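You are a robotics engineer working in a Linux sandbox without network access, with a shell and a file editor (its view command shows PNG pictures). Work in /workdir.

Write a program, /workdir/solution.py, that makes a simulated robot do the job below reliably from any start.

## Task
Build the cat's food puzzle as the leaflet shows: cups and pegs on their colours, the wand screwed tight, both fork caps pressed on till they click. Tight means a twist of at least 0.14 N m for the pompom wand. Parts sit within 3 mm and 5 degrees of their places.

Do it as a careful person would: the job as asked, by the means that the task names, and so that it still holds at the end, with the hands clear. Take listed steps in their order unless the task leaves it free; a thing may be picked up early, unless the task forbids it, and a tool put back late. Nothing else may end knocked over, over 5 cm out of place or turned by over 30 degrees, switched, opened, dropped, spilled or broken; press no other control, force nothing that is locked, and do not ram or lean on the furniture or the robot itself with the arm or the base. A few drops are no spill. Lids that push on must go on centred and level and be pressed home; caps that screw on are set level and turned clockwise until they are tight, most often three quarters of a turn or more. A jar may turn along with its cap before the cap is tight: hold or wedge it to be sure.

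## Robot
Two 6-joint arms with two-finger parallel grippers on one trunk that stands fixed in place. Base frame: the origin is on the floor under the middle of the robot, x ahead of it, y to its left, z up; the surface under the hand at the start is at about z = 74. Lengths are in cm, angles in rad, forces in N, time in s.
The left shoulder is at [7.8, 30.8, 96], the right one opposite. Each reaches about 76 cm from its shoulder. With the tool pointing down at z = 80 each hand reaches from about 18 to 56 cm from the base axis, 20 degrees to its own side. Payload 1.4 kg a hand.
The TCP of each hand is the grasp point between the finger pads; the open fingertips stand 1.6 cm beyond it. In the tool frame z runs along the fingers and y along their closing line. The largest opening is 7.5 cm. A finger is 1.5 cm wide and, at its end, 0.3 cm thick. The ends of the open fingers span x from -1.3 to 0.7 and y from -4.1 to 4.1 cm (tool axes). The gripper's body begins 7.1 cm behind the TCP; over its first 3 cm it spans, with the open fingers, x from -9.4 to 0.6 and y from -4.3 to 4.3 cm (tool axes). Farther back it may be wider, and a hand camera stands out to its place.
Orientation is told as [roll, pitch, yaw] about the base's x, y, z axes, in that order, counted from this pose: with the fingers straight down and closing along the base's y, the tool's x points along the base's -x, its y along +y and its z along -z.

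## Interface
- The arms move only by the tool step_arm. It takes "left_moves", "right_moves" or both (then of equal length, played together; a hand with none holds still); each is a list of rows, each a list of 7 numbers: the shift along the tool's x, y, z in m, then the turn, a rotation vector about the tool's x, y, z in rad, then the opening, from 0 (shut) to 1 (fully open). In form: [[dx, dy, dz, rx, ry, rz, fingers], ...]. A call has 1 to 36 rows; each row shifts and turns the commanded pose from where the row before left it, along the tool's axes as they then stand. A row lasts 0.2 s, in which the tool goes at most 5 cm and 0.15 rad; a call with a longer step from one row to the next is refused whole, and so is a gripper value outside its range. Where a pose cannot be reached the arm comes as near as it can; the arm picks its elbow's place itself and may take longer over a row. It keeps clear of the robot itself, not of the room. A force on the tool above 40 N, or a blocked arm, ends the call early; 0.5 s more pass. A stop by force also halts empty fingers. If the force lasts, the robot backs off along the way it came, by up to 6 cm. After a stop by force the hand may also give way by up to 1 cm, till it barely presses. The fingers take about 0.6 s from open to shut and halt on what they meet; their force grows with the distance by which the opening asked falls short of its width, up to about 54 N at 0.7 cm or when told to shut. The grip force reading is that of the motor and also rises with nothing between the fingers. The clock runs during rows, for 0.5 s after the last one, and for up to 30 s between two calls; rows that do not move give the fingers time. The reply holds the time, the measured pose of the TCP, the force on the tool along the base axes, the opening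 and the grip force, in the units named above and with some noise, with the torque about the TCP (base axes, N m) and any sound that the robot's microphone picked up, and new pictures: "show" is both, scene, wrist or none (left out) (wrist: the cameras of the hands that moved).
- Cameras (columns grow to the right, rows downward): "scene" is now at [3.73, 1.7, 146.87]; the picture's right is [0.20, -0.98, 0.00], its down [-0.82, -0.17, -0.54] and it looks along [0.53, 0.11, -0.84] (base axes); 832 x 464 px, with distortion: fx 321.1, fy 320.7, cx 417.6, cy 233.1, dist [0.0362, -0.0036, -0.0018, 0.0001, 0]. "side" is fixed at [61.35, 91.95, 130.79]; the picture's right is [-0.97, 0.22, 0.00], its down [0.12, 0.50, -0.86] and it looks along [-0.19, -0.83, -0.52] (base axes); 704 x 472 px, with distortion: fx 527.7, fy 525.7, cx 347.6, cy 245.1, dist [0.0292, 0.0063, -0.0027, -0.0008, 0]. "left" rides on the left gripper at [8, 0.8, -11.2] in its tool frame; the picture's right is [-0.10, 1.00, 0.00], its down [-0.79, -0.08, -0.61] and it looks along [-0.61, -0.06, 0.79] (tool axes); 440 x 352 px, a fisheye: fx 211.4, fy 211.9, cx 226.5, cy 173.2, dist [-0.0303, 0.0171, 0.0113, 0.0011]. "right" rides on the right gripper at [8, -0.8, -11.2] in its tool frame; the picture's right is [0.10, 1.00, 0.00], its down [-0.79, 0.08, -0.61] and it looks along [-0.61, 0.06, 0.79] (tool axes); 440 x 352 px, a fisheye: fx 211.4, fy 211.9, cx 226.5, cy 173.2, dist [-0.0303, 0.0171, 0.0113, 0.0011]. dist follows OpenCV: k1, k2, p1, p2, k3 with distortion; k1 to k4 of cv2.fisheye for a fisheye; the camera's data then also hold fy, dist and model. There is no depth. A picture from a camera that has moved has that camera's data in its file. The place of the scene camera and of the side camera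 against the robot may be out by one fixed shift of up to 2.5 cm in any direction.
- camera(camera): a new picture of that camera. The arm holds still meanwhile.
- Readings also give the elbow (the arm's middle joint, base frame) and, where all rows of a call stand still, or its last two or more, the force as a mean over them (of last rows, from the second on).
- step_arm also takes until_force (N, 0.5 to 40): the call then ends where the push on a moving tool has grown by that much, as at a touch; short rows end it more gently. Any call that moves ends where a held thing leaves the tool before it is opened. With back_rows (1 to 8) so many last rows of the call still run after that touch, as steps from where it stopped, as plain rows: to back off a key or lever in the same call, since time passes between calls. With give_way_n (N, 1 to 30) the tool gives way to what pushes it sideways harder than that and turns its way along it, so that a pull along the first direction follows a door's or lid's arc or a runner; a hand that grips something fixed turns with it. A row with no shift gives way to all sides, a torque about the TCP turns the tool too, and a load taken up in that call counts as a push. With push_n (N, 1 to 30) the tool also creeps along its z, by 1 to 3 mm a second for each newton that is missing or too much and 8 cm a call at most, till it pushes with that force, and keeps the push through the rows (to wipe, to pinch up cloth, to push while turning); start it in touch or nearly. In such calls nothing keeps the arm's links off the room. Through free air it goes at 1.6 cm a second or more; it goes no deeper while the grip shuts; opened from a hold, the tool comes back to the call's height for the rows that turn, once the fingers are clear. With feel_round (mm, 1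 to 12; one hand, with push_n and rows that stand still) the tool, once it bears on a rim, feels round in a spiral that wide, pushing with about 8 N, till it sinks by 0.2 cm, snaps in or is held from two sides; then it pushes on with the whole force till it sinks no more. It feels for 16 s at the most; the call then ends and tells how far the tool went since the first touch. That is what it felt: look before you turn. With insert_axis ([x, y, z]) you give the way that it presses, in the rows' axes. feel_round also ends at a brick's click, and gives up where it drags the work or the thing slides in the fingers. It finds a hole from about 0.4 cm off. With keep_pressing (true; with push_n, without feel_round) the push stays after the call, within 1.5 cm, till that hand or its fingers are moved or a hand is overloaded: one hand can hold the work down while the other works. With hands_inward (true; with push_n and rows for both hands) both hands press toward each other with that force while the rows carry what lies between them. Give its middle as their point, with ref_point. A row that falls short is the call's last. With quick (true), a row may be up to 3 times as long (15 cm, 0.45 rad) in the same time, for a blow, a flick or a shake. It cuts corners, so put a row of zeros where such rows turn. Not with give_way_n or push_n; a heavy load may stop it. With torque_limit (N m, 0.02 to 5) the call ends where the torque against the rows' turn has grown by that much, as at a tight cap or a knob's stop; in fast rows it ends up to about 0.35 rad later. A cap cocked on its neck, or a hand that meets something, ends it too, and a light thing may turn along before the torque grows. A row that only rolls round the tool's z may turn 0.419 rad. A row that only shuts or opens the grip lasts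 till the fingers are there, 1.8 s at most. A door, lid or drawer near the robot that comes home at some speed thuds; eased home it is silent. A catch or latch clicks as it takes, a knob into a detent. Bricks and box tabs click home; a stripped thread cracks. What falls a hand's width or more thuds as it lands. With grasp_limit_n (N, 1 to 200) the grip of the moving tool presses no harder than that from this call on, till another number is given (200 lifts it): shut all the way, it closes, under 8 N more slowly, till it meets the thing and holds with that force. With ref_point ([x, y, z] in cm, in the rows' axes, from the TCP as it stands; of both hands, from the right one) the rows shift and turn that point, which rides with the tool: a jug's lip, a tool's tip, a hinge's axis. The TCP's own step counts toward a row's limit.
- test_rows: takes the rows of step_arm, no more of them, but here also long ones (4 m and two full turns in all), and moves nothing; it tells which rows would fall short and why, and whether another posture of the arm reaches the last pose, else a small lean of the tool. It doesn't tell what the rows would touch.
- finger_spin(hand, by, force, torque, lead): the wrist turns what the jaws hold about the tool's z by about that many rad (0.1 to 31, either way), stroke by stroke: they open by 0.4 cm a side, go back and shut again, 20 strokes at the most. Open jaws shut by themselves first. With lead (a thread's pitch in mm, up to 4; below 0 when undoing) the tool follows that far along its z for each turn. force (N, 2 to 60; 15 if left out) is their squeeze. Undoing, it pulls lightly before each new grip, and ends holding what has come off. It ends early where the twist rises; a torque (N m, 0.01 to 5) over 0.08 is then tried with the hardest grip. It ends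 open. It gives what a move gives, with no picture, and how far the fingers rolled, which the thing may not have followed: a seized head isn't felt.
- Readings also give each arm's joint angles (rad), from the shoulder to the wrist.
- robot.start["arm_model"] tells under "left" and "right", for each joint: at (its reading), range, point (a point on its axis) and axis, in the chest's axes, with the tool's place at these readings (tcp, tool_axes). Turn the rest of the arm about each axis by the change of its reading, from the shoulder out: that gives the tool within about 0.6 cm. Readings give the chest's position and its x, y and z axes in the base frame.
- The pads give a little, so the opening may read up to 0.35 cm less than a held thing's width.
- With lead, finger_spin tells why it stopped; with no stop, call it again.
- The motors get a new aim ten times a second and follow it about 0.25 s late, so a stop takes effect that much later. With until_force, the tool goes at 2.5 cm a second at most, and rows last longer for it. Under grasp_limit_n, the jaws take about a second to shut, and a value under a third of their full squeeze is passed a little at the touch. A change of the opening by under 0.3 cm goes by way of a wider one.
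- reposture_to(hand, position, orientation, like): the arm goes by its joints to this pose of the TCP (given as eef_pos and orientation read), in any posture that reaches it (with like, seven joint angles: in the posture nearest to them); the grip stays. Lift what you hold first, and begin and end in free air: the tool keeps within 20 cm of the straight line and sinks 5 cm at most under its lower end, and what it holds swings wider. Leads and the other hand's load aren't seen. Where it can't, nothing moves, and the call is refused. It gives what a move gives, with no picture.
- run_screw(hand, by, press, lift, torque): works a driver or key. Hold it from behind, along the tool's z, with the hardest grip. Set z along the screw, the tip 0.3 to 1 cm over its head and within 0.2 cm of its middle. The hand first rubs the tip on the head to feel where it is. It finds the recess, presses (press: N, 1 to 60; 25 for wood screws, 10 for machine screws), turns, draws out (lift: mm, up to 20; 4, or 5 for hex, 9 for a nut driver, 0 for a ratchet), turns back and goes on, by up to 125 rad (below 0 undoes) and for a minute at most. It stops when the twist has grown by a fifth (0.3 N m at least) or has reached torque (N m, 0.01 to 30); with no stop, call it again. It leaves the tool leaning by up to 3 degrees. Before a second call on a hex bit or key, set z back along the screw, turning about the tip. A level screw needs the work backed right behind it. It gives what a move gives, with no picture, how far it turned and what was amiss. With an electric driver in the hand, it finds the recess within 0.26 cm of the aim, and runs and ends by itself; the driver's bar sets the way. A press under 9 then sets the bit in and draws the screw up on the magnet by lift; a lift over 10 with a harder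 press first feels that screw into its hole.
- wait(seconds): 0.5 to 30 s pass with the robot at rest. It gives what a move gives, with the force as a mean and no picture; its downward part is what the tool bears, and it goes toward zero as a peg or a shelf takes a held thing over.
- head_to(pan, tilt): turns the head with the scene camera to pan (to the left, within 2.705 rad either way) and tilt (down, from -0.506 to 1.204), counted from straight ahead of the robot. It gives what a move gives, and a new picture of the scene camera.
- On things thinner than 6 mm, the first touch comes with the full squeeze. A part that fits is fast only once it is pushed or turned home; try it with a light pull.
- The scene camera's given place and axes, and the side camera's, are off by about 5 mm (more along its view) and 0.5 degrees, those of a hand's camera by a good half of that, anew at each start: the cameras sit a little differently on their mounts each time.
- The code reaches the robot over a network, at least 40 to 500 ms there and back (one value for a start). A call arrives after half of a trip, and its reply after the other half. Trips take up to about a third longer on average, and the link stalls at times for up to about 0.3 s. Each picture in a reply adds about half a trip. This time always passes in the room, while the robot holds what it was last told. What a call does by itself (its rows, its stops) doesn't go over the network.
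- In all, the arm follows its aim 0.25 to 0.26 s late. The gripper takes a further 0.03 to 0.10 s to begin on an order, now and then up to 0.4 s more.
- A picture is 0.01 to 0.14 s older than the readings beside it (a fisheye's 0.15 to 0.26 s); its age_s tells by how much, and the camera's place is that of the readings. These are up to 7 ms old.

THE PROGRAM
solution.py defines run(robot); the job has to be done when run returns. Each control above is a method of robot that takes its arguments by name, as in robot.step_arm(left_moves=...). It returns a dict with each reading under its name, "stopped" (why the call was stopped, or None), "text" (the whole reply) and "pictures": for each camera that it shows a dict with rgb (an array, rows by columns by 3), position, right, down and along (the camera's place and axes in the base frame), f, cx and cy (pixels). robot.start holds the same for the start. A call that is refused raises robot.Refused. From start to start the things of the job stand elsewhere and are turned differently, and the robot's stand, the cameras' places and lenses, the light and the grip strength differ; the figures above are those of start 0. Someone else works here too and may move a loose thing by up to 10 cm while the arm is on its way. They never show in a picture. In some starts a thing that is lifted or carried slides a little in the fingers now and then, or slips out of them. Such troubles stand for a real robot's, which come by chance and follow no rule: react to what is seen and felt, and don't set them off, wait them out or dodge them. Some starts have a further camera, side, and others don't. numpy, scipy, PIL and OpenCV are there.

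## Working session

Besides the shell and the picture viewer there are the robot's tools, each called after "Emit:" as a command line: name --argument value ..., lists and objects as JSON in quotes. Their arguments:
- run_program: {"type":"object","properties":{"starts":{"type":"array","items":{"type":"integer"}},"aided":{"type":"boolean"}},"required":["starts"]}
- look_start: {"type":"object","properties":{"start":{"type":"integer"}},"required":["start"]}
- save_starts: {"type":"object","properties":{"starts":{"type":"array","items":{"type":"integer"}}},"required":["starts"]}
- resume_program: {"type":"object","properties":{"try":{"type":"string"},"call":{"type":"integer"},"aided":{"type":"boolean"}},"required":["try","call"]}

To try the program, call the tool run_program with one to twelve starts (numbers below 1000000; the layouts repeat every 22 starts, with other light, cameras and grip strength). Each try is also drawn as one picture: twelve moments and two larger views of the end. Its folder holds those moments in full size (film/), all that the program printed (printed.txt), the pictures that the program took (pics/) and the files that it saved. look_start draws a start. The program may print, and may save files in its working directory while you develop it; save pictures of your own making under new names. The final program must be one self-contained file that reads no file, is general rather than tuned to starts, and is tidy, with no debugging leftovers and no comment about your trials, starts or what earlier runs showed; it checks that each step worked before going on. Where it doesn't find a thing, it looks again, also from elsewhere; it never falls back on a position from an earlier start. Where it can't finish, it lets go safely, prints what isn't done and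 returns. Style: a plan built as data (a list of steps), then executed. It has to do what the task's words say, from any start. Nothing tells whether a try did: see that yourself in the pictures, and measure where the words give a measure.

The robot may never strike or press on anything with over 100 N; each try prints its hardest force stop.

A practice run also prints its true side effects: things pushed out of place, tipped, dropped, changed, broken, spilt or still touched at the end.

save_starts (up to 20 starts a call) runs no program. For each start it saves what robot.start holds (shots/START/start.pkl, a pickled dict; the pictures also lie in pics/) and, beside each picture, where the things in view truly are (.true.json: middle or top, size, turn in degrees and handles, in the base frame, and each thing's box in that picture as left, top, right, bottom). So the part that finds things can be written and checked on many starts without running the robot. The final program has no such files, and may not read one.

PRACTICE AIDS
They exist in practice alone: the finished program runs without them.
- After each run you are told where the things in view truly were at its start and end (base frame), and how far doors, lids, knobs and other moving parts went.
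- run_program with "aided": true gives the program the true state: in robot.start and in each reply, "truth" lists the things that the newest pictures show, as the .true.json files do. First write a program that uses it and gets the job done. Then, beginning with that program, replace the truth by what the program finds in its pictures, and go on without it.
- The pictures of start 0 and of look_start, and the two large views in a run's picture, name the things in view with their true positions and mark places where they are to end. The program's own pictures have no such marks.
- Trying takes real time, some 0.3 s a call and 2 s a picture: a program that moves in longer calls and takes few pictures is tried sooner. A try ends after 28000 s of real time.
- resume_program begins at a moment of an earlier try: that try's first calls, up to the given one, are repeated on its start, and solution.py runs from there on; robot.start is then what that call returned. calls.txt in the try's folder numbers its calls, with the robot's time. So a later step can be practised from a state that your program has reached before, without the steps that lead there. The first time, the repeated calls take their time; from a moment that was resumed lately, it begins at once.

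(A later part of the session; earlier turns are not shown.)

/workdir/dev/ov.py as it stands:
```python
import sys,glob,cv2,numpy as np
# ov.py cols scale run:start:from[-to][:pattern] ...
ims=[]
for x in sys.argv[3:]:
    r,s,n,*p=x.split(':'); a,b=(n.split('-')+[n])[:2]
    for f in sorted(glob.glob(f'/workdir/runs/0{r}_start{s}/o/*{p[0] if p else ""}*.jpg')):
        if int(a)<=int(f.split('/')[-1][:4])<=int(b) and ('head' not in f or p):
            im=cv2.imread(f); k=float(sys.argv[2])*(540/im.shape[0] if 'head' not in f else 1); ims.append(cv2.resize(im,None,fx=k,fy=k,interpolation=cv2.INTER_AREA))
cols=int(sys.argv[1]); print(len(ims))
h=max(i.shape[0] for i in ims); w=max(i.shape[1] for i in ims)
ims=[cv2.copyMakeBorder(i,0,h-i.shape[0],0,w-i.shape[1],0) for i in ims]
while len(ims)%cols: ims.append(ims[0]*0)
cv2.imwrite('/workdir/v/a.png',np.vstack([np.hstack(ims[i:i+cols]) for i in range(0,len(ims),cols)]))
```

Emit:
run_program --starts '[110,111,112,113,114,115,116,117,118,119,120,121]'

```text
start 110: the program ran to its end; ended at 2032 s after 763 calls; force stops 0; side effects: none; picture: runs/041_start110/film.png
truly, at the start (base frame, cm): puzzle board middle [52.2, 6.0, 75.6], turned -84.0 degrees; treat cup middle [60.4, 35.3, 75.5], turned 18.0 degrees; cup lid middle [29.2, 35.7, 75.5], turned 24.0 degrees; treat cup middle [30.0, 47.6, 75.5], turned -138.0 degrees; cup lid middle [47.9, 34.3, 75.5], turned -9.0 degrees; treat cup middle [31.4, 25.7, 75.5], turned -149.0 degrees; cup lid middle [39.6, 50.7, 75.5], turned 81.0 degrees; wavy fence middle [44.3, -15.7, 76.6], turned -92.0 degrees; wavy fence middle [44.2, -19.7, 76.6], turned -92.0 degrees; wavy fence middle [44.1, -23.7, 76.6], turned -92.0 degrees; tall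 peg middle [57.2, -18.4, 77.9], turned -92.0 degrees; tall peg middle [52.8, -16.0, 77.9], turned -92.0 degrees; tall peg middle [52.5, -25.2, 77.9], turned -92.0 degrees; short peg middle [69.2, -1.2, 76.2], turned -7.0 degrees; short peg middle [71.7, -34.4, 76.2], turned 29.0 degrees; drum fork middle [43.9, -28.7, 78.1], turned -92.0 degrees
truly, at the end (base frame, cm): puzzle board middle [42.6, 5.4, 75.6], turned -86.0 degrees; treat cup middle [35.1, 17.0, 76.7], turned -20.0 degrees; cup lid middle [35.1, 17.1, 79.0], turned -12.0 degrees; treat cup middle [35.6, 11.0, 76.7], turned -166.0 degrees; cup lid middle [36.0, 5.0, 79.0], turned -104.0 degrees; treat cup middle [36.0, 5.1, 76.7], turned 128.0 degrees; cup lid middle [35.5, 11.0, 79.0], turned 39.0 degrees; wavy fence middle [38.9, -8.7, 77.4], turned -85.0 degrees; wavy fence middle [38.6, -5.2, 77.4], turned -86.0 degrees; wavy fence middle [38.3, -1.6, 77.4], turned -86.0 degrees; tall peg middle [51.6, -7.6, 78.7], turned -77.0 degrees; tall peg middle [51.3, -3.2, 78.7], turned -75.0 degrees; tall peg middle [51.0, 1.2, 78.7], turned -57.0 degrees; short peg middle [47.1, -5.7, 77.5], turned 147.0 degrees; short peg middle [46.8, -1.4, 77.5], turned 79.0 degrees; drum fork middle [47.4, 8.3, 78.9], turned -85.0 degrees
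the puzzle is built

start 111: the program ran to its end; ended at 2140 s after 740 calls; force stops 0; side effects: none; picture: runs/041_start111/film.png
truly, at the start (base frame, cm): puzzle board middle [55.0, 1.3, 75.6], turned -88.0 degrees; treat cup middle [47.7, 56.0, 75.5], turned -102.0 degrees; cup lid middle [32.6, 8.6, 75.5], turned -160.0 degrees; treat cup middle [53.0, 36.3, 75.5], turned -86.0 degrees; cup lid middle [56.0, 27.9, 75.5], turned -158.0 degrees; treat cup middle [29.1, 22.0, 75.5], turned -94.0 degrees; cup lid middle [36.5, 48.4, 75.5], turned 107.0 degrees; wavy fence middle [52.5, -21.3, 76.6], turned -108.0 degrees; wavy fence middle [51.2, -25.1, 76.6], turned -108.0 degrees; wavy fence middle [50.0, -28.9, 76.6], turned -108.0 degrees; tall peg middle [64.1, -27.5, 77.9], turned -108.0 degrees; tall peg middle [60.5, -23.9, 77.9], turned -108.0 degrees; tall peg middle [57.7, -32.7, 77.9], turned -108.0 degrees; short peg middle [36.4, -31.8, 76.2], turned -116.0 degrees; short peg middle [31.1, -11.6, 76.2], turned 171.0 degrees; drum fork middle [48.5, -33.7, 78.1], turned -108.0 degrees
truly, at the end (base frame, cm): puzzle board middle [49.5, 5.2, 75.6], turned -83.0 degrees; treat cup middle [41.3, 16.5, 76.7], turned -64.0 degrees; cup lid middle [41.4, 16.4, 79.0], turned -149.0 degrees; treat cup middle [42.1, 10.4, 76.7], turned -120.0 degrees; cup lid middle [42.8, 4.6, 79.0], turned 129.0 degrees; treat cup middle [42.9, 4.6, 76.7], turned 175.0 degrees; cup lid middle [42.2, 10.4, 79.0], turned 71.0 degrees; wavy fence middle [46.5, -9.1, 77.4], turned -83.0 degrees; wavy fence middle [46.0, -5.5, 77.4], turned -83.0 degrees; wavy fence middle [45.5, -2.0, 77.4], turned -83.0 degrees; tall peg middle [59.1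, -7.3, 78.7], turned -83.0 degrees; tall peg middle [58.6, -2.9, 78.7], turned -82.0 degrees; tall peg middle [58.0, 1.4, 78.7], turned -63.0 degrees; short peg middle [54.5, -5.7, 77.5], turned -89.0 degrees; short peg middle [53.9, -1.3, 77.5], turned 147.0 degrees; drum fork middle [54.1, 8.4, 78.9], turned -83.0 degrees
the puzzle is built

start 112: the program ran to its end; ended at 1809 s after 771 calls; force stops 0; side effects: none; picture: runs/041_start112/film.png
truly, at the start (base frame, cm): puzzle board middle [54.5, 17.0, 75.6], turned -90.0 degrees; treat cup middle [35.3, 29.7, 75.5], turned -17.0 degrees; cup lid middle [43.1, 56.3, 75.5], turned -51.0 degrees; treat cup middle [52.4, 58.5, 75.5], turned 167.0 degrees; cup lid middle [47.6, 40.1, 75.5], turned 12.0 degrees; treat cup middle [33.5, 41.9, 75.5], turned -27.0 degrees; cup lid middle [73.0, 56.2, 75.5], turned -77.0 degrees; wavy fence middle [35.8, -9.5, 76.6], turned -66.0 degrees; wavy fence middle [37.5, -13.1, 76.6], turned -66.0 degrees; wavy fence middle [39.1, -16.8, 76.6], turned -66.0 degrees; tall peg middle [48.6, -6.2, 77.9], turned -66.0 degrees; tall peg middle [43.6, -6.0, 77.9], turned -66.0 degrees; tall peg middle [47.3, -14.4, 77.9], turned -66.0 degrees; short peg middle [38.4, 15.6, 76.2], turned -54.0 degrees; short peg middle [70.5, 14.2, 76.2], turned 69.0 degrees; drum fork middle [41.1, -21.3, 78.1], turned -66.0 degrees
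truly, at the end (base frame, cm): puzzle board middle [41.7, 16.4, 75.6], turned -90.0 degrees; treat cup middle [35.0, 28.6, 76.7], turned -19.0 degrees; cup lid middle [35.1, 22.7, 79.0], turned -93.0 degrees; treat cup middle [35.1, 22.6, 76.7], turned 126.0 degrees; cup lid middle [35.0, 28.6, 79.0], turned -18.0 degrees; treat cup middle [35.1, 16.6, 76.7], turned -173.0 degrees; cup lid middle [35.0, 16.7, 79.0], turned -172.0 degrees; wavy fence middle [36.9, 9.8, 77.4], turned -89.0 degrees; wavy fence middle [37.0, 2.5, 77.4], turned -90.0 degrees; wavy fence middle [36.9, 6.2, 77.4], turned -90.0 degrees; tall peg middle [49.7, 7.3, 78.7], turned -41.0 degrees; tall peg middle [49.7, 11.7, 78.7], turned -59.0 degrees; tall peg middle [49.8, 2.8, 78.7], turned -50.0 degrees; short peg middle [45.3, 9.4, 77.5], turned -67.0 degrees; short peg middle [45.4, 5.0, 77.5], turned 67.0 degrees; drum fork middle [46.7, 19.1, 78.9], turned -90.0 degrees
the puzzle is built

start 113: the program ran to its end; ended at 1859 s after 706 calls; force stops 0; side effects: none; picture: runs/041_start113/film.png
truly, at the start (base frame, cm): puzzle board middle [54.1, 8.1, 75.6], turned -84.0 degrees; treat cup middle [51.7, 38.9, 75.5], turned -31.0 degrees; cup lid middle [43.9, 29.4, 75.5], turned -16.0 degrees; treat cup middle [73.2, 47.7, 75.5], turned -96.0 degrees; cup lid middle [55.2, 49.1, 75.5], turned 104.0 degrees; treat cup middle [33.5, 20.4, 75.5], turned -108.0 degrees; cup lid middle [43.7, 45.5, 75.5], turned -69.0 degrees; wavy fence middle [38.4, -19.7, 76.6], turned -83.0 degrees; wavy fence middle [38.9, -23.6, 76.6], turned -83.0 degrees; wavy fence middle [39.4, -27.6, 76.6], turned -83.0 degrees; tall peg middle [51.6, -20.4, 77.9],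 turned -83.0 degrees; tall peg middle [46.9, -18.6, 77.9], turned -83.0 degrees; tall peg middle [48.0, -27.8, 77.9], turned -83.0 degrees; short peg middle [72.4, -21.4, 76.2], turned 25.0 degrees; short peg middle [50.1, -11.8, 74.8], turned -171.0 degrees; drum fork middle [40.0, -32.6, 78.1], turned -83.0 degrees
truly, at the end (base frame, cm): puzzle board middle [50.3, 7.8, 75.6], turned -85.0 degrees; treat cup middle [42.7, 19.4, 76.7], turned -148.0 degrees; cup lid middle [42.7, 19.5, 79.0], turned -27.0 degrees; treat cup middle [43.2, 13.5, 76.7], turned -113.0 degrees; cup lid middle [43.6, 7.5, 79.0], turned 10.0 degrees; treat cup middle [43.7, 7.5, 76.7], turned 159.0 degrees; cup lid middle [43.2, 13.6, 79.0], turned -96.0 degrees; wavy fence middle [46.0, 0.9, 77.4], turned -86.0 degrees; wavy fence middle [46.6, -6.3, 77.4], turned -85.0 degrees; wavy fence middle [46.3, -2.7, 77.4], turned -85.0 degrees; tall peg middle [59.4, -5.1, 78.7], turned -65.0 degrees; tall peg middle [58.7, 3.7, 78.7], turned -67.0 degrees; tall peg middle [59.1, -0.7, 78.7], turned -66.0 degrees; short peg middle [54.5, 1.1, 77.5], turned 68.0 degrees; short peg middle [54.8, -3.2, 77.5], turned -92.0 degrees; drum fork middle [54.2, 21.8, 78.9], turned -85.0 degrees
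the puzzle is built

start 114: the program ran to its end; ended at 2176 s after 766 calls; force stops 0; side effects: none; picture: runs/041_start114/film.png
truly, at the start (base frame, cm): puzzle board middle [44.4, 0.6, 75.6], turned 2.0 degrees; treat cup middle [28.3, 21.4, 75.5], turned -96.0 degrees; cup lid middle [54.9, 19.7, 75.5], turned -29.0 degrees; treat cup middle [23.8, 30.4, 75.5], turned 46.0 degrees; cup lid middle [36.3, 18.7, 75.5], turned 125.0 degrees; treat cup middle [29.6, 38.9, 75.5], turned 51.0 degrees; cup lid middle [53.9, 30.0, 75.5], turned 147.0 degrees; wavy fence middle [38.4, -26.6, 76.6], turned -66.0 degrees; wavy fence middle [40.1, -30.3, 76.6], turned -66.0 degrees; wavy fence middle [41.7, -33.9, 76.6], turned -66.0 degrees; tall peg middle [51.2, -23.4, 77.9], turned -66.0 degrees; tall peg middle [46.2, -23.1, 77.9], turned -66.0 degrees; tall peg middle [50.0, -31.5, 77.9], turned -66.0 degrees; short peg middle [71.1, -42.3, 76.2], turned -42.0 degrees; short peg middle [59.5, -26.5, 74.8], turned -58.0 degrees; drum fork middle [43.8, -38.5, 78.1], turned -66.0 degrees
truly, at the end (base frame, cm): puzzle board middle [38.8, 0.0, 75.6], turned -22.0 degrees; treat cup middle [25.0, -1.6, 76.7], turned -140.0 degrees; cup lid middle [36.3, -6.1, 79.0], turned -72.0 degrees; treat cup middle [30.7, -3.8, 76.7], turned 56.0 degrees; cup lid middle [25.0, -1.7, 79.0], turned 80.0 degrees; treat cup middle [36.3, -6.1, 76.7], turned -117.0 degrees; cup lid middle [30.7, -3.9, 79.0], turned 100.0 degrees; wavy fence middle [46.6, -8.2, 77.4], turned -21.0 degrees; wavy fence middle [43.2, -6.9, 77.4], turned -22.0 degrees; wavy fence middle [49.9, -9.5, 77.4], turned -22.0 degrees; tall peg middle [50.4, 4.1, 78.7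], turned -12.0 degrees; tall peg middle [54.4, 2.5, 78.7], turned -31.0 degrees; tall peg middle [46.3, 5.7, 78.7], turned 9.0 degrees; short peg middle [46.7, 0.8, 77.5], turned 66.0 degrees; short peg middle [50.8, -0.9, 77.5], turned -66.0 degrees; drum fork middle [28.1, 9.6, 78.9], turned -22.0 degrees
the puzzle is built

start 115: the program ran to its end; ended at 2135 s after 835 calls; force stops 0; side effects: none; picture: runs/041_start115/film.png
truly, at the start (base frame, cm): puzzle board middle [54.2, 19.3, 75.6], turned -88.0 degrees; treat cup middle [40.7, 41.0, 75.5], turned -61.0 degrees; cup lid middle [67.9, 58.1, 75.5], turned 109.0 degrees; treat cup middle [49.4, 40.5, 75.5], turned 116.0 degrees; cup lid middle [39.4, 64.0, 75.5], turned 149.0 degrees; treat cup middle [34.0, 12.3, 75.5], turned -48.0 degrees; cup lid middle [53.5, 48.9, 75.5], turned -13.0 degrees; wavy fence middle [38.1, -4.8, 76.6], turned -91.0 degrees; wavy fence middle [38.0, -8.8, 76.6], turned -91.0 degrees; wavy fence middle [37.9, -12.8, 76.6], turned -91.0 degrees; tall peg middle [51.0, -7.4, 77.9], turned -91.0 degrees; tall peg middle [46.6, -5.0, 77.9], turned -91.0 degrees; tall peg middle [46.4, -14.2, 77.9], turned -91.0 degrees; short peg middle [57.1, -1.0, 76.2], turned -12.0 degrees; short peg middle [65.7, -1.4, 76.2], turned 82.0 degrees; drum fork middle [37.8, -17.8, 78.1], turned -91.0 degrees
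truly, at the end (base frame, cm): puzzle board middle [49.5, 17.7, 75.6], turned -73.0 degrees; treat cup middle [39.6, 27.5, 76.7], turned -96.0 degrees; cup lid middle [43.1, 16.0, 79.0], turned 56.0 degrees; treat cup middle [41.4, 21.8, 76.7], turned 77.0 degrees; cup lid middle [39.6, 27.5, 79.0], turned 98.0 degrees; treat cup middle [43.1, 16.0, 76.7], turned -122.0 degrees; cup lid middle [41.3, 21.8, 79.0], turned -52.0 degrees; wavy fence middle [47.8, 6.6, 77.4], turned -74.0 degrees; wavy fence middle [48.8, 3.2, 77.4], turned -73.0 degrees; wavy fence middle [46.8, 10.0, 77.4], turned -73.0 degrees; tall peg middle [59.8, 11.2, 78.7], turned -42.0 degrees; tall peg middle [58.5, 15.4, 78.7], turned -73.0 degrees; tall peg middle [61.1, 6.9, 78.7], turned -44.0 degrees; short peg middle [56.2, 7.8, 77.5], turned -8.0 degrees; short peg middle [54.9, 12.0, 77.5], turned 98.0 degrees; drum fork middle [53.5, 21.6, 78.9], turned -73.0 degrees
the puzzle is built

start 116: the program ran to its end; ended at 1845 s after 757 calls; force stops 0; side effects: none; picture: runs/041_start116/film.png
truly, at the start (base frame, cm): puzzle board middle [44.8, 22.8, 75.6], turned 179.0 degrees; treat cup middle [66.1, 35.1, 75.5], turned -172.0 degrees; cup lid middle [69.8, 50.2, 75.5], turned -77.0 degrees; treat cup middle [45.6, 40.5, 75.5], turned -171.0 degrees; cup lid middle [29.1, 43.6, 75.5], turned 78.0 degrees; treat cup middle [38.3, 67.3, 75.5], turned -4.0 degrees; cup lid middle [60.1, 55.0, 75.5], turned 115.0 degrees; wavy fence middle [44.3, -11.2, 76.6], turned -74.0 degrees; wavy fence middle [45.4, -15.0, 76.6], turned -74.0 degrees; wavy fence middle [46.6, -18.8, 76.6], turned -74.0 degrees; tall peg middle [57.4, -9.7, 77.9], turned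 -74.0 degrees; tall peg middle [52.5, -8.8, 77.9], turned -74.0 degrees; tall peg middle [55.1, -17.6, 77.9], turned -74.0 degrees; short peg middle [45.0, 0.5, 76.2], turned -22.0 degrees; short peg middle [37.7, 9.5, 76.2], turned -90.0 degrees; drum fork middle [48.0, -23.6, 78.1], turned -74.0 degrees
truly, at the end (base frame, cm): puzzle board middle [44.8, 22.8, 75.6], turned 179.0 degrees; treat cup middle [57.2, 29.1, 76.7], turned 179.0 degrees; cup lid middle [45.1, 29.4, 79.0], turned -119.0 degrees; treat cup middle [51.2, 29.3, 76.7], turned -124.0 degrees; cup lid middle [57.1, 29.2, 79.0], turned 17.0 degrees; treat cup middle [45.1, 29.4, 76.7], turned 54.0 degrees; cup lid middle [51.3, 29.2, 79.0], turned 86.0 degrees; wavy fence middle [38.3, 27.7, 77.4], turned 179.0 degrees; wavy fence middle [31.1, 27.8, 77.4], turned -2.0 degrees; wavy fence middle [34.7, 27.8, 77.4], turned -1.0 degrees; tall peg middle [31.0, 15.1, 78.7], turned -56.0 degrees; tall peg middle [35.4, 14.9, 78.7], turned -40.0 degrees; tall peg middle [39.8, 14.8, 78.7], turned -41.0 degrees; short peg middle [33.3, 19.4, 77.5], turned -16.0 degrees; short peg middle [37.8, 19.3, 77.5], turned -85.0 degrees; drum fork middle [47.3, 17.7, 78.9], turned -1.0 degrees
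the puzzle is built

start 117: the program ran to its end; ended at 1822 s after 755 calls; force stops 0; side effects: none; picture: runs/041_start117/film.png
truly, at the start (base frame, cm): puzzle board middle [59.7, 1.7, 75.6], turned -94.0 degrees; treat cup middle [57.4, 42.3, 75.5], turned 5.0 degrees; cup lid middle [51.1, 25.9, 75.5], turned -10.0 degrees; treat cup middle [35.3, 39.1, 75.5], turned -13.0 degrees; cup lid middle [45.7, 50.5, 75.5], turned 173.0 degrees; treat cup middle [62.9, 50.0, 75.5], turned 156.0 degrees; cup lid middle [48.8, 42.6, 75.5], turned 63.0 degrees; wavy fence middle [46.1, -24.5, 76.6], turned -83.0 degrees; wavy fence middle [46.5, -28.5, 76.6], turned -83.0 degrees; wavy fence middle [47.0, -32.5, 76.6], turned -83.0 degrees; tall peg middle [59.3, -25.3, 77.9], turned -83.0 degrees; tall peg middle [54.5, -23.5, 77.9], turned -83.0 degrees; tall peg middle [55.6, -32.7, 77.9], turned -83.0 degrees; short peg middle [41.2, -13.4, 76.2], turned 51.0 degrees; short peg middle [74.1, -41.7, 76.2], turned 100.0 degrees; drum fork middle [47.6, -37.4, 78.1], turned -83.0 degrees
truly, at the end (base frame, cm): puzzle board middle [52.7, -1.1, 75.6], turned -73.0 degrees; treat cup middle [42.9, 8.7, 76.7], turned -43.0 degrees; cup lid middle [46.4, -2.8, 79.0], turned -67.0 degrees; treat cup middle [44.6, 3.0, 76.7], turned 16.0 degrees; cup lid middle [44.6, 3.0, 79.0], turned 106.0 degrees; treat cup middle [46.4, -2.8, 76.7], turned 107.0 degrees; cup lid middle [42.9, 8.6, 79.0], turned 13.0 degrees; wavy fence middle [50.0, -8.8, 77.4], turned -73.0 degrees; wavy fence middle [51.1, -12.2, 77.4], turned -74.0 degrees; wavy fence middle [52.1, -15.7, 77.4], turned -74.0 degrees; tall peg middle [64.3, -11.8, 78.7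], turned -74.0 degrees; tall peg middle [63.1, -7.6, 78.7], turned -64.0 degrees; tall peg middle [61.8, -3.4, 78.7], turned -33.0 degrees; short peg middle [58.2, -6.8, 77.5], turned 56.0 degrees; short peg middle [59.5, -11.0, 77.5], turned 122.0 degrees; drum fork middle [53.7, 13.3, 78.9], turned -73.0 degrees
the puzzle is built

start 118: the program ran to its end; ended at 2062 s after 719 calls; force stops 0; side effects: none; picture: runs/041_start118/film.png
truly, at the start (base frame, cm): puzzle board middle [46.9, -5.7, 75.6], turned 179.0 degrees; treat cup middle [59.1, 31.0, 75.5], turned -22.0 degrees; cup lid middle [51.0, 37.6, 75.5], turned -35.0 degrees; treat cup middle [39.1, 15.1, 75.5], turned -161.0 degrees; cup lid middle [27.6, 25.2, 75.5], turned -48.0 degrees; treat cup middle [31.3, 12.7, 75.5], turned -156.0 degrees; cup lid middle [45.3, 47.0, 75.5], turned -167.0 degrees; wavy fence middle [47.9, -25.8, 76.6], turned -88.0 degrees; wavy fence middle [48.0, -29.8, 76.6], turned -88.0 degrees; wavy fence middle [48.2, -33.8, 76.6], turned -88.0 degrees; tall peg middle [60.9, -27.6, 77.9], turned -88.0 degrees; tall peg middle [56.4, -25.5, 77.9], turned -88.0 degrees; tall peg middle [56.7, -34.7, 77.9], turned -88.0 degrees; short peg middle [37.1, -20.2, 76.2], turned 136.0 degrees; short peg middle [67.1, -47.4, 76.2], turned -64.0 degrees; drum fork middle [48.4, -38.8, 78.1], turned -88.0 degrees
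truly, at the end (base frame, cm): puzzle board middle [46.9, -5.7, 75.6], turned 179.0 degrees; treat cup middle [59.3, 0.6, 76.7], turned -57.0 degrees; cup lid middle [59.3, 0.6, 79.0], turned -75.0 degrees; treat cup middle [53.2, 0.7, 76.7], turned -164.0 degrees; cup lid middle [47.1, 1.0, 79.0], turned -19.0 degrees; treat cup middle [47.2, 0.9, 76.7], turned -179.0 degrees; cup lid middle [53.3, 0.7, 79.0], turned 138.0 degrees; wavy fence middle [36.8, -0.7, 77.4], turned -1.0 degrees; wavy fence middle [40.4, -0.8, 77.4], turned -1.0 degrees; wavy fence middle [33.2, -0.6, 77.4], turned -2.0 degrees; tall peg middle [33.1, -13.4, 78.7], turned -61.0 degrees; tall peg middle [41.8, -13.6, 78.7], turned -81.0 degrees; tall peg middle [37.5, -13.5, 78.7], turned -61.0 degrees; short peg middle [39.8, -9.1, 77.5], turned -118.0 degrees; short peg middle [35.4, -9.0, 77.5], turned -11.0 degrees; drum fork middle [60.3, -10.9, 78.9], turned -1.0 degrees
the puzzle is built

start 119: the program ran to its end; ended at 2855 s after 1373 calls; force stops 0; side effects: none; picture: runs/041_start119/film.png
truly, at the start (base frame, cm): puzzle board middle [47.0, 5.7, 75.6], turned 170.0 degrees; treat cup middle [21.9, 22.3, 75.5], turned -97.0 degrees; cup lid middle [53.5, 24.8, 75.5], turned 125.0 degrees; treat cup middle [22.2, 36.0, 75.5], turned -3.0 degrees; cup lid middle [51.1, 40.5, 75.5], turned 34.0 degrees; treat cup middle [43.4, 31.3, 75.5], turned 55.0 degrees; cup lid middle [74.1, 36.0, 75.5], turned -109.0 degrees; wavy fence middle [44.0, -12.9, 76.6], turned -99.0 degrees; wavy fence middle [43.3, -16.8, 76.6], turned -99.0 degrees; wavy fence middle [42.7, -20.8, 76.6], turned -99.0 degrees; tall peg middle [56.4, -17.2, 77.9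], turned -99.0 degrees; tall peg middle [52.4, -14.2, 77.9], turned -99.0 degrees; tall peg middle [50.9, -23.3, 77.9], turned -99.0 degrees; short peg middle [32.6, -28.3, 74.8], turned -103.0 degrees; short peg middle [59.9, -43.0, 76.2], turned -89.0 degrees; drum fork middle [41.9, -25.7, 78.1], turned -99.0 degrees
truly, at the end (base frame, cm): puzzle board middle [39.4, 4.4, 75.6], turned -169.0 degrees; treat cup middle [21.9, 22.3, 75.5], turned -97.0 degrees; cup lid middle [53.5, 24.8, 75.5], turned 125.0 degrees; treat cup middle [22.2, 36.0, 75.5], turned -3.0 degrees; cup lid middle [51.1, 40.5, 75.5], turned 34.0 degrees; treat cup middle [43.4, 31.3, 75.5], turned 55.0 degrees; cup lid middle [74.1, 36.0, 75.5], turned -109.0 degrees; wavy fence middle [44.0, -12.9, 76.6], turned -99.0 degrees; wavy fence middle [43.3, -16.8, 76.6], turned -99.0 degrees; wavy fence middle [42.7, -20.8, 76.6], turned -99.0 degrees; tall peg middle [56.4, -17.2, 77.9], turned -99.0 degrees; tall peg middle [52.4, -14.2, 77.9], turned -99.0 degrees; tall peg middle [50.9, -23.3, 77.9], turned -99.0 degrees; short peg middle [32.6, -28.3, 74.8], turned -103.0 degrees; short peg middle [59.9, -43.0, 76.2], turned -89.0 degrees; drum fork middle [42.9, 0.0, 78.9], turned -169.0 degrees
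ll']>CAP: raise TimeoutError('wall cap')
                                   ^^^^^^^^^^^^^^^^^^^^^^^^^^^^^^
TimeoutError: wall cap

start 120: the program ran to its end; ended at 2075 s after 753 calls; force stops 0; side effects: none; picture: runs/041_start120/film.png
truly, at the start (base frame, cm): puzzle board middle [54.2, 10.9, 75.6], turned -84.0 degrees; treat cup middle [35.1, 23.7, 75.5], turned -86.0 degrees; cup lid middle [26.7, 20.4, 75.5], turned -108.0 degrees; treat cup middle [40.6, 59.7, 75.5], turned -85.0 degrees; cup lid middle [49.4, 60.2, 75.5], turned 51.0 degrees; treat cup middle [37.0, 52.1, 75.5], turned -25.0 degrees; cup lid middle [41.5, 38.5, 75.5], turned -57.0 degrees; wavy fence middle [47.9, -15.4, 76.6], turned -82.0 degrees; wavy fence middle [48.4, -19.4, 76.6], turned -82.0 degrees; wavy fence middle [49.0, -23.4, 76.6], turned -82.0 degrees; tall peg middle [61.1, -15.9, 77.9], turned -82.0 degrees; tall peg middle [56.3, -14.3, 77.9], turned -82.0 degrees; tall peg middle [57.6, -23.4, 77.9], turned -82.0 degrees; short peg middle [36.5, 9.9, 76.2], turned -106.0 degrees; short peg middle [29.5, -4.1, 76.2], turned -162.0 degrees; drum fork middle [49.7, -28.3, 78.1], turned -82.0 degrees
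truly, at the end (base frame, cm): puzzle board middle [50.5, 12.7, 75.6], turned -84.0 degrees; treat cup middle [42.7, 24.2, 76.7], turned -123.0 degrees; cup lid middle [43.3, 18.3, 79.0], turned -167.0 degrees; treat cup middle [43.3, 18.3, 76.7], turned -154.0 degrees; cup lid middle [43.9, 12.3, 79.0], turned -10.0 degrees; treat cup middle [43.9, 12.3, 76.7], turned -175.0 degrees; cup lid middle [42.7, 24.3, 79.0], turned -87.0 degrees; wavy fence middle [47.0, -1.5, 77.4], turned -85.0 degrees; wavy fence middle [46.7, 2.1, 77.4], turned -85.0 degrees; wavy fence middle [46.3, 5.7, 77.4], turned -84.0 degrees; tall peg middle [59.8, 0.0, 78.7], turned -78.0 degrees; tall peg middle [59.4, 4.4, 78.7], turned -65.0 degrees; tall peg middle [58.9, 8.8, 78.7], turned -44.0 degrees; short peg middle [54.8, 6.1, 77.5], turned -125.0 degrees; short peg middle [55.2, 1.7, 77.5], turned -141.0 degrees; drum fork middle [54.1, 26.7, 78.9], turned -84.0 degrees
the puzzle is built

start 121: the program ran to its end; ended at 2035 s after 708 calls; force stops 0; side effects: none; picture: runs/041_start121/film.png
truly, at the start (base frame, cm): puzzle board middle [58.1, 2.8, 75.6], turned -93.0 degrees; treat cup middle [53.9, 27.7, 75.5], turned 33.0 degrees; cup lid middle [37.1, 8.8, 75.5], turned -179.0 degrees; treat cup middle [37.5, 31.4, 75.5], turned -99.0 degrees; cup lid middle [51.4, 35.5, 75.5], turned 19.0 degrees; treat cup middle [36.6, -0.2, 75.5], turned 70.0 degrees; cup lid middle [36.8, 50.8, 75.5], turned 98.0 degrees; wavy fence middle [51.3, -21.3, 76.6], turned -86.0 degrees; wavy fence middle [51.5, -25.2, 76.6], turned -86.0 degrees; wavy fence middle [51.8, -29.2, 76.6], turned -86.0 degrees; tall peg middle [64.4, -22.7, 77.9],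 turned -86.0 degrees; tall peg middle [59.8, -20.7, 77.9], turned -86.0 degrees; tall peg middle [60.4, -29.9, 77.9], turned -86.0 degrees; short peg middle [64.2, -16.0, 74.8], turned -133.0 degrees; short peg middle [38.3, -20.8, 76.2], turned 39.0 degrees; drum fork middle [52.1, -34.2, 78.1], turned -86.0 degrees
truly, at the end (base frame, cm): puzzle board middle [53.6, 1.1, 75.6], turned -77.0 degrees; treat cup middle [44.5, 11.5, 76.7], turned 9.0 degrees; cup lid middle [45.8, 5.7, 79.0], turned -174.0 degrees; treat cup middle [45.8, 5.7, 76.7], turned -24.0 degrees; cup lid middle [47.2, -0.1, 79.0], turned -14.0 degrees; treat cup middle [47.2, -0.1, 76.7], turned 160.0 degrees; cup lid middle [44.5, 11.5, 79.0], turned 39.0 degrees; wavy fence middle [52.0, -13.4, 77.4], turned -77.0 degrees; wavy fence middle [50.5, -6.3, 77.4], turned -77.0 degrees; wavy fence middle [51.3, -9.9, 77.4], turned -77.0 degrees; tall peg middle [64.5, -10.4, 78.7], turned -67.0 degrees; tall peg middle [63.5, -6.0, 78.7], turned -78.0 degrees; tall peg middle [62.5, -1.7, 78.7], turned -47.0 degrees; short peg middle [64.2, -16.0, 74.8], turned -133.0 degrees; short peg middle [58.7, -4.9, 77.5], turned 52.0 degrees; drum fork middle [55.4, 15.5, 78.9], turned -77.0 degrees
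not done: pegs
```

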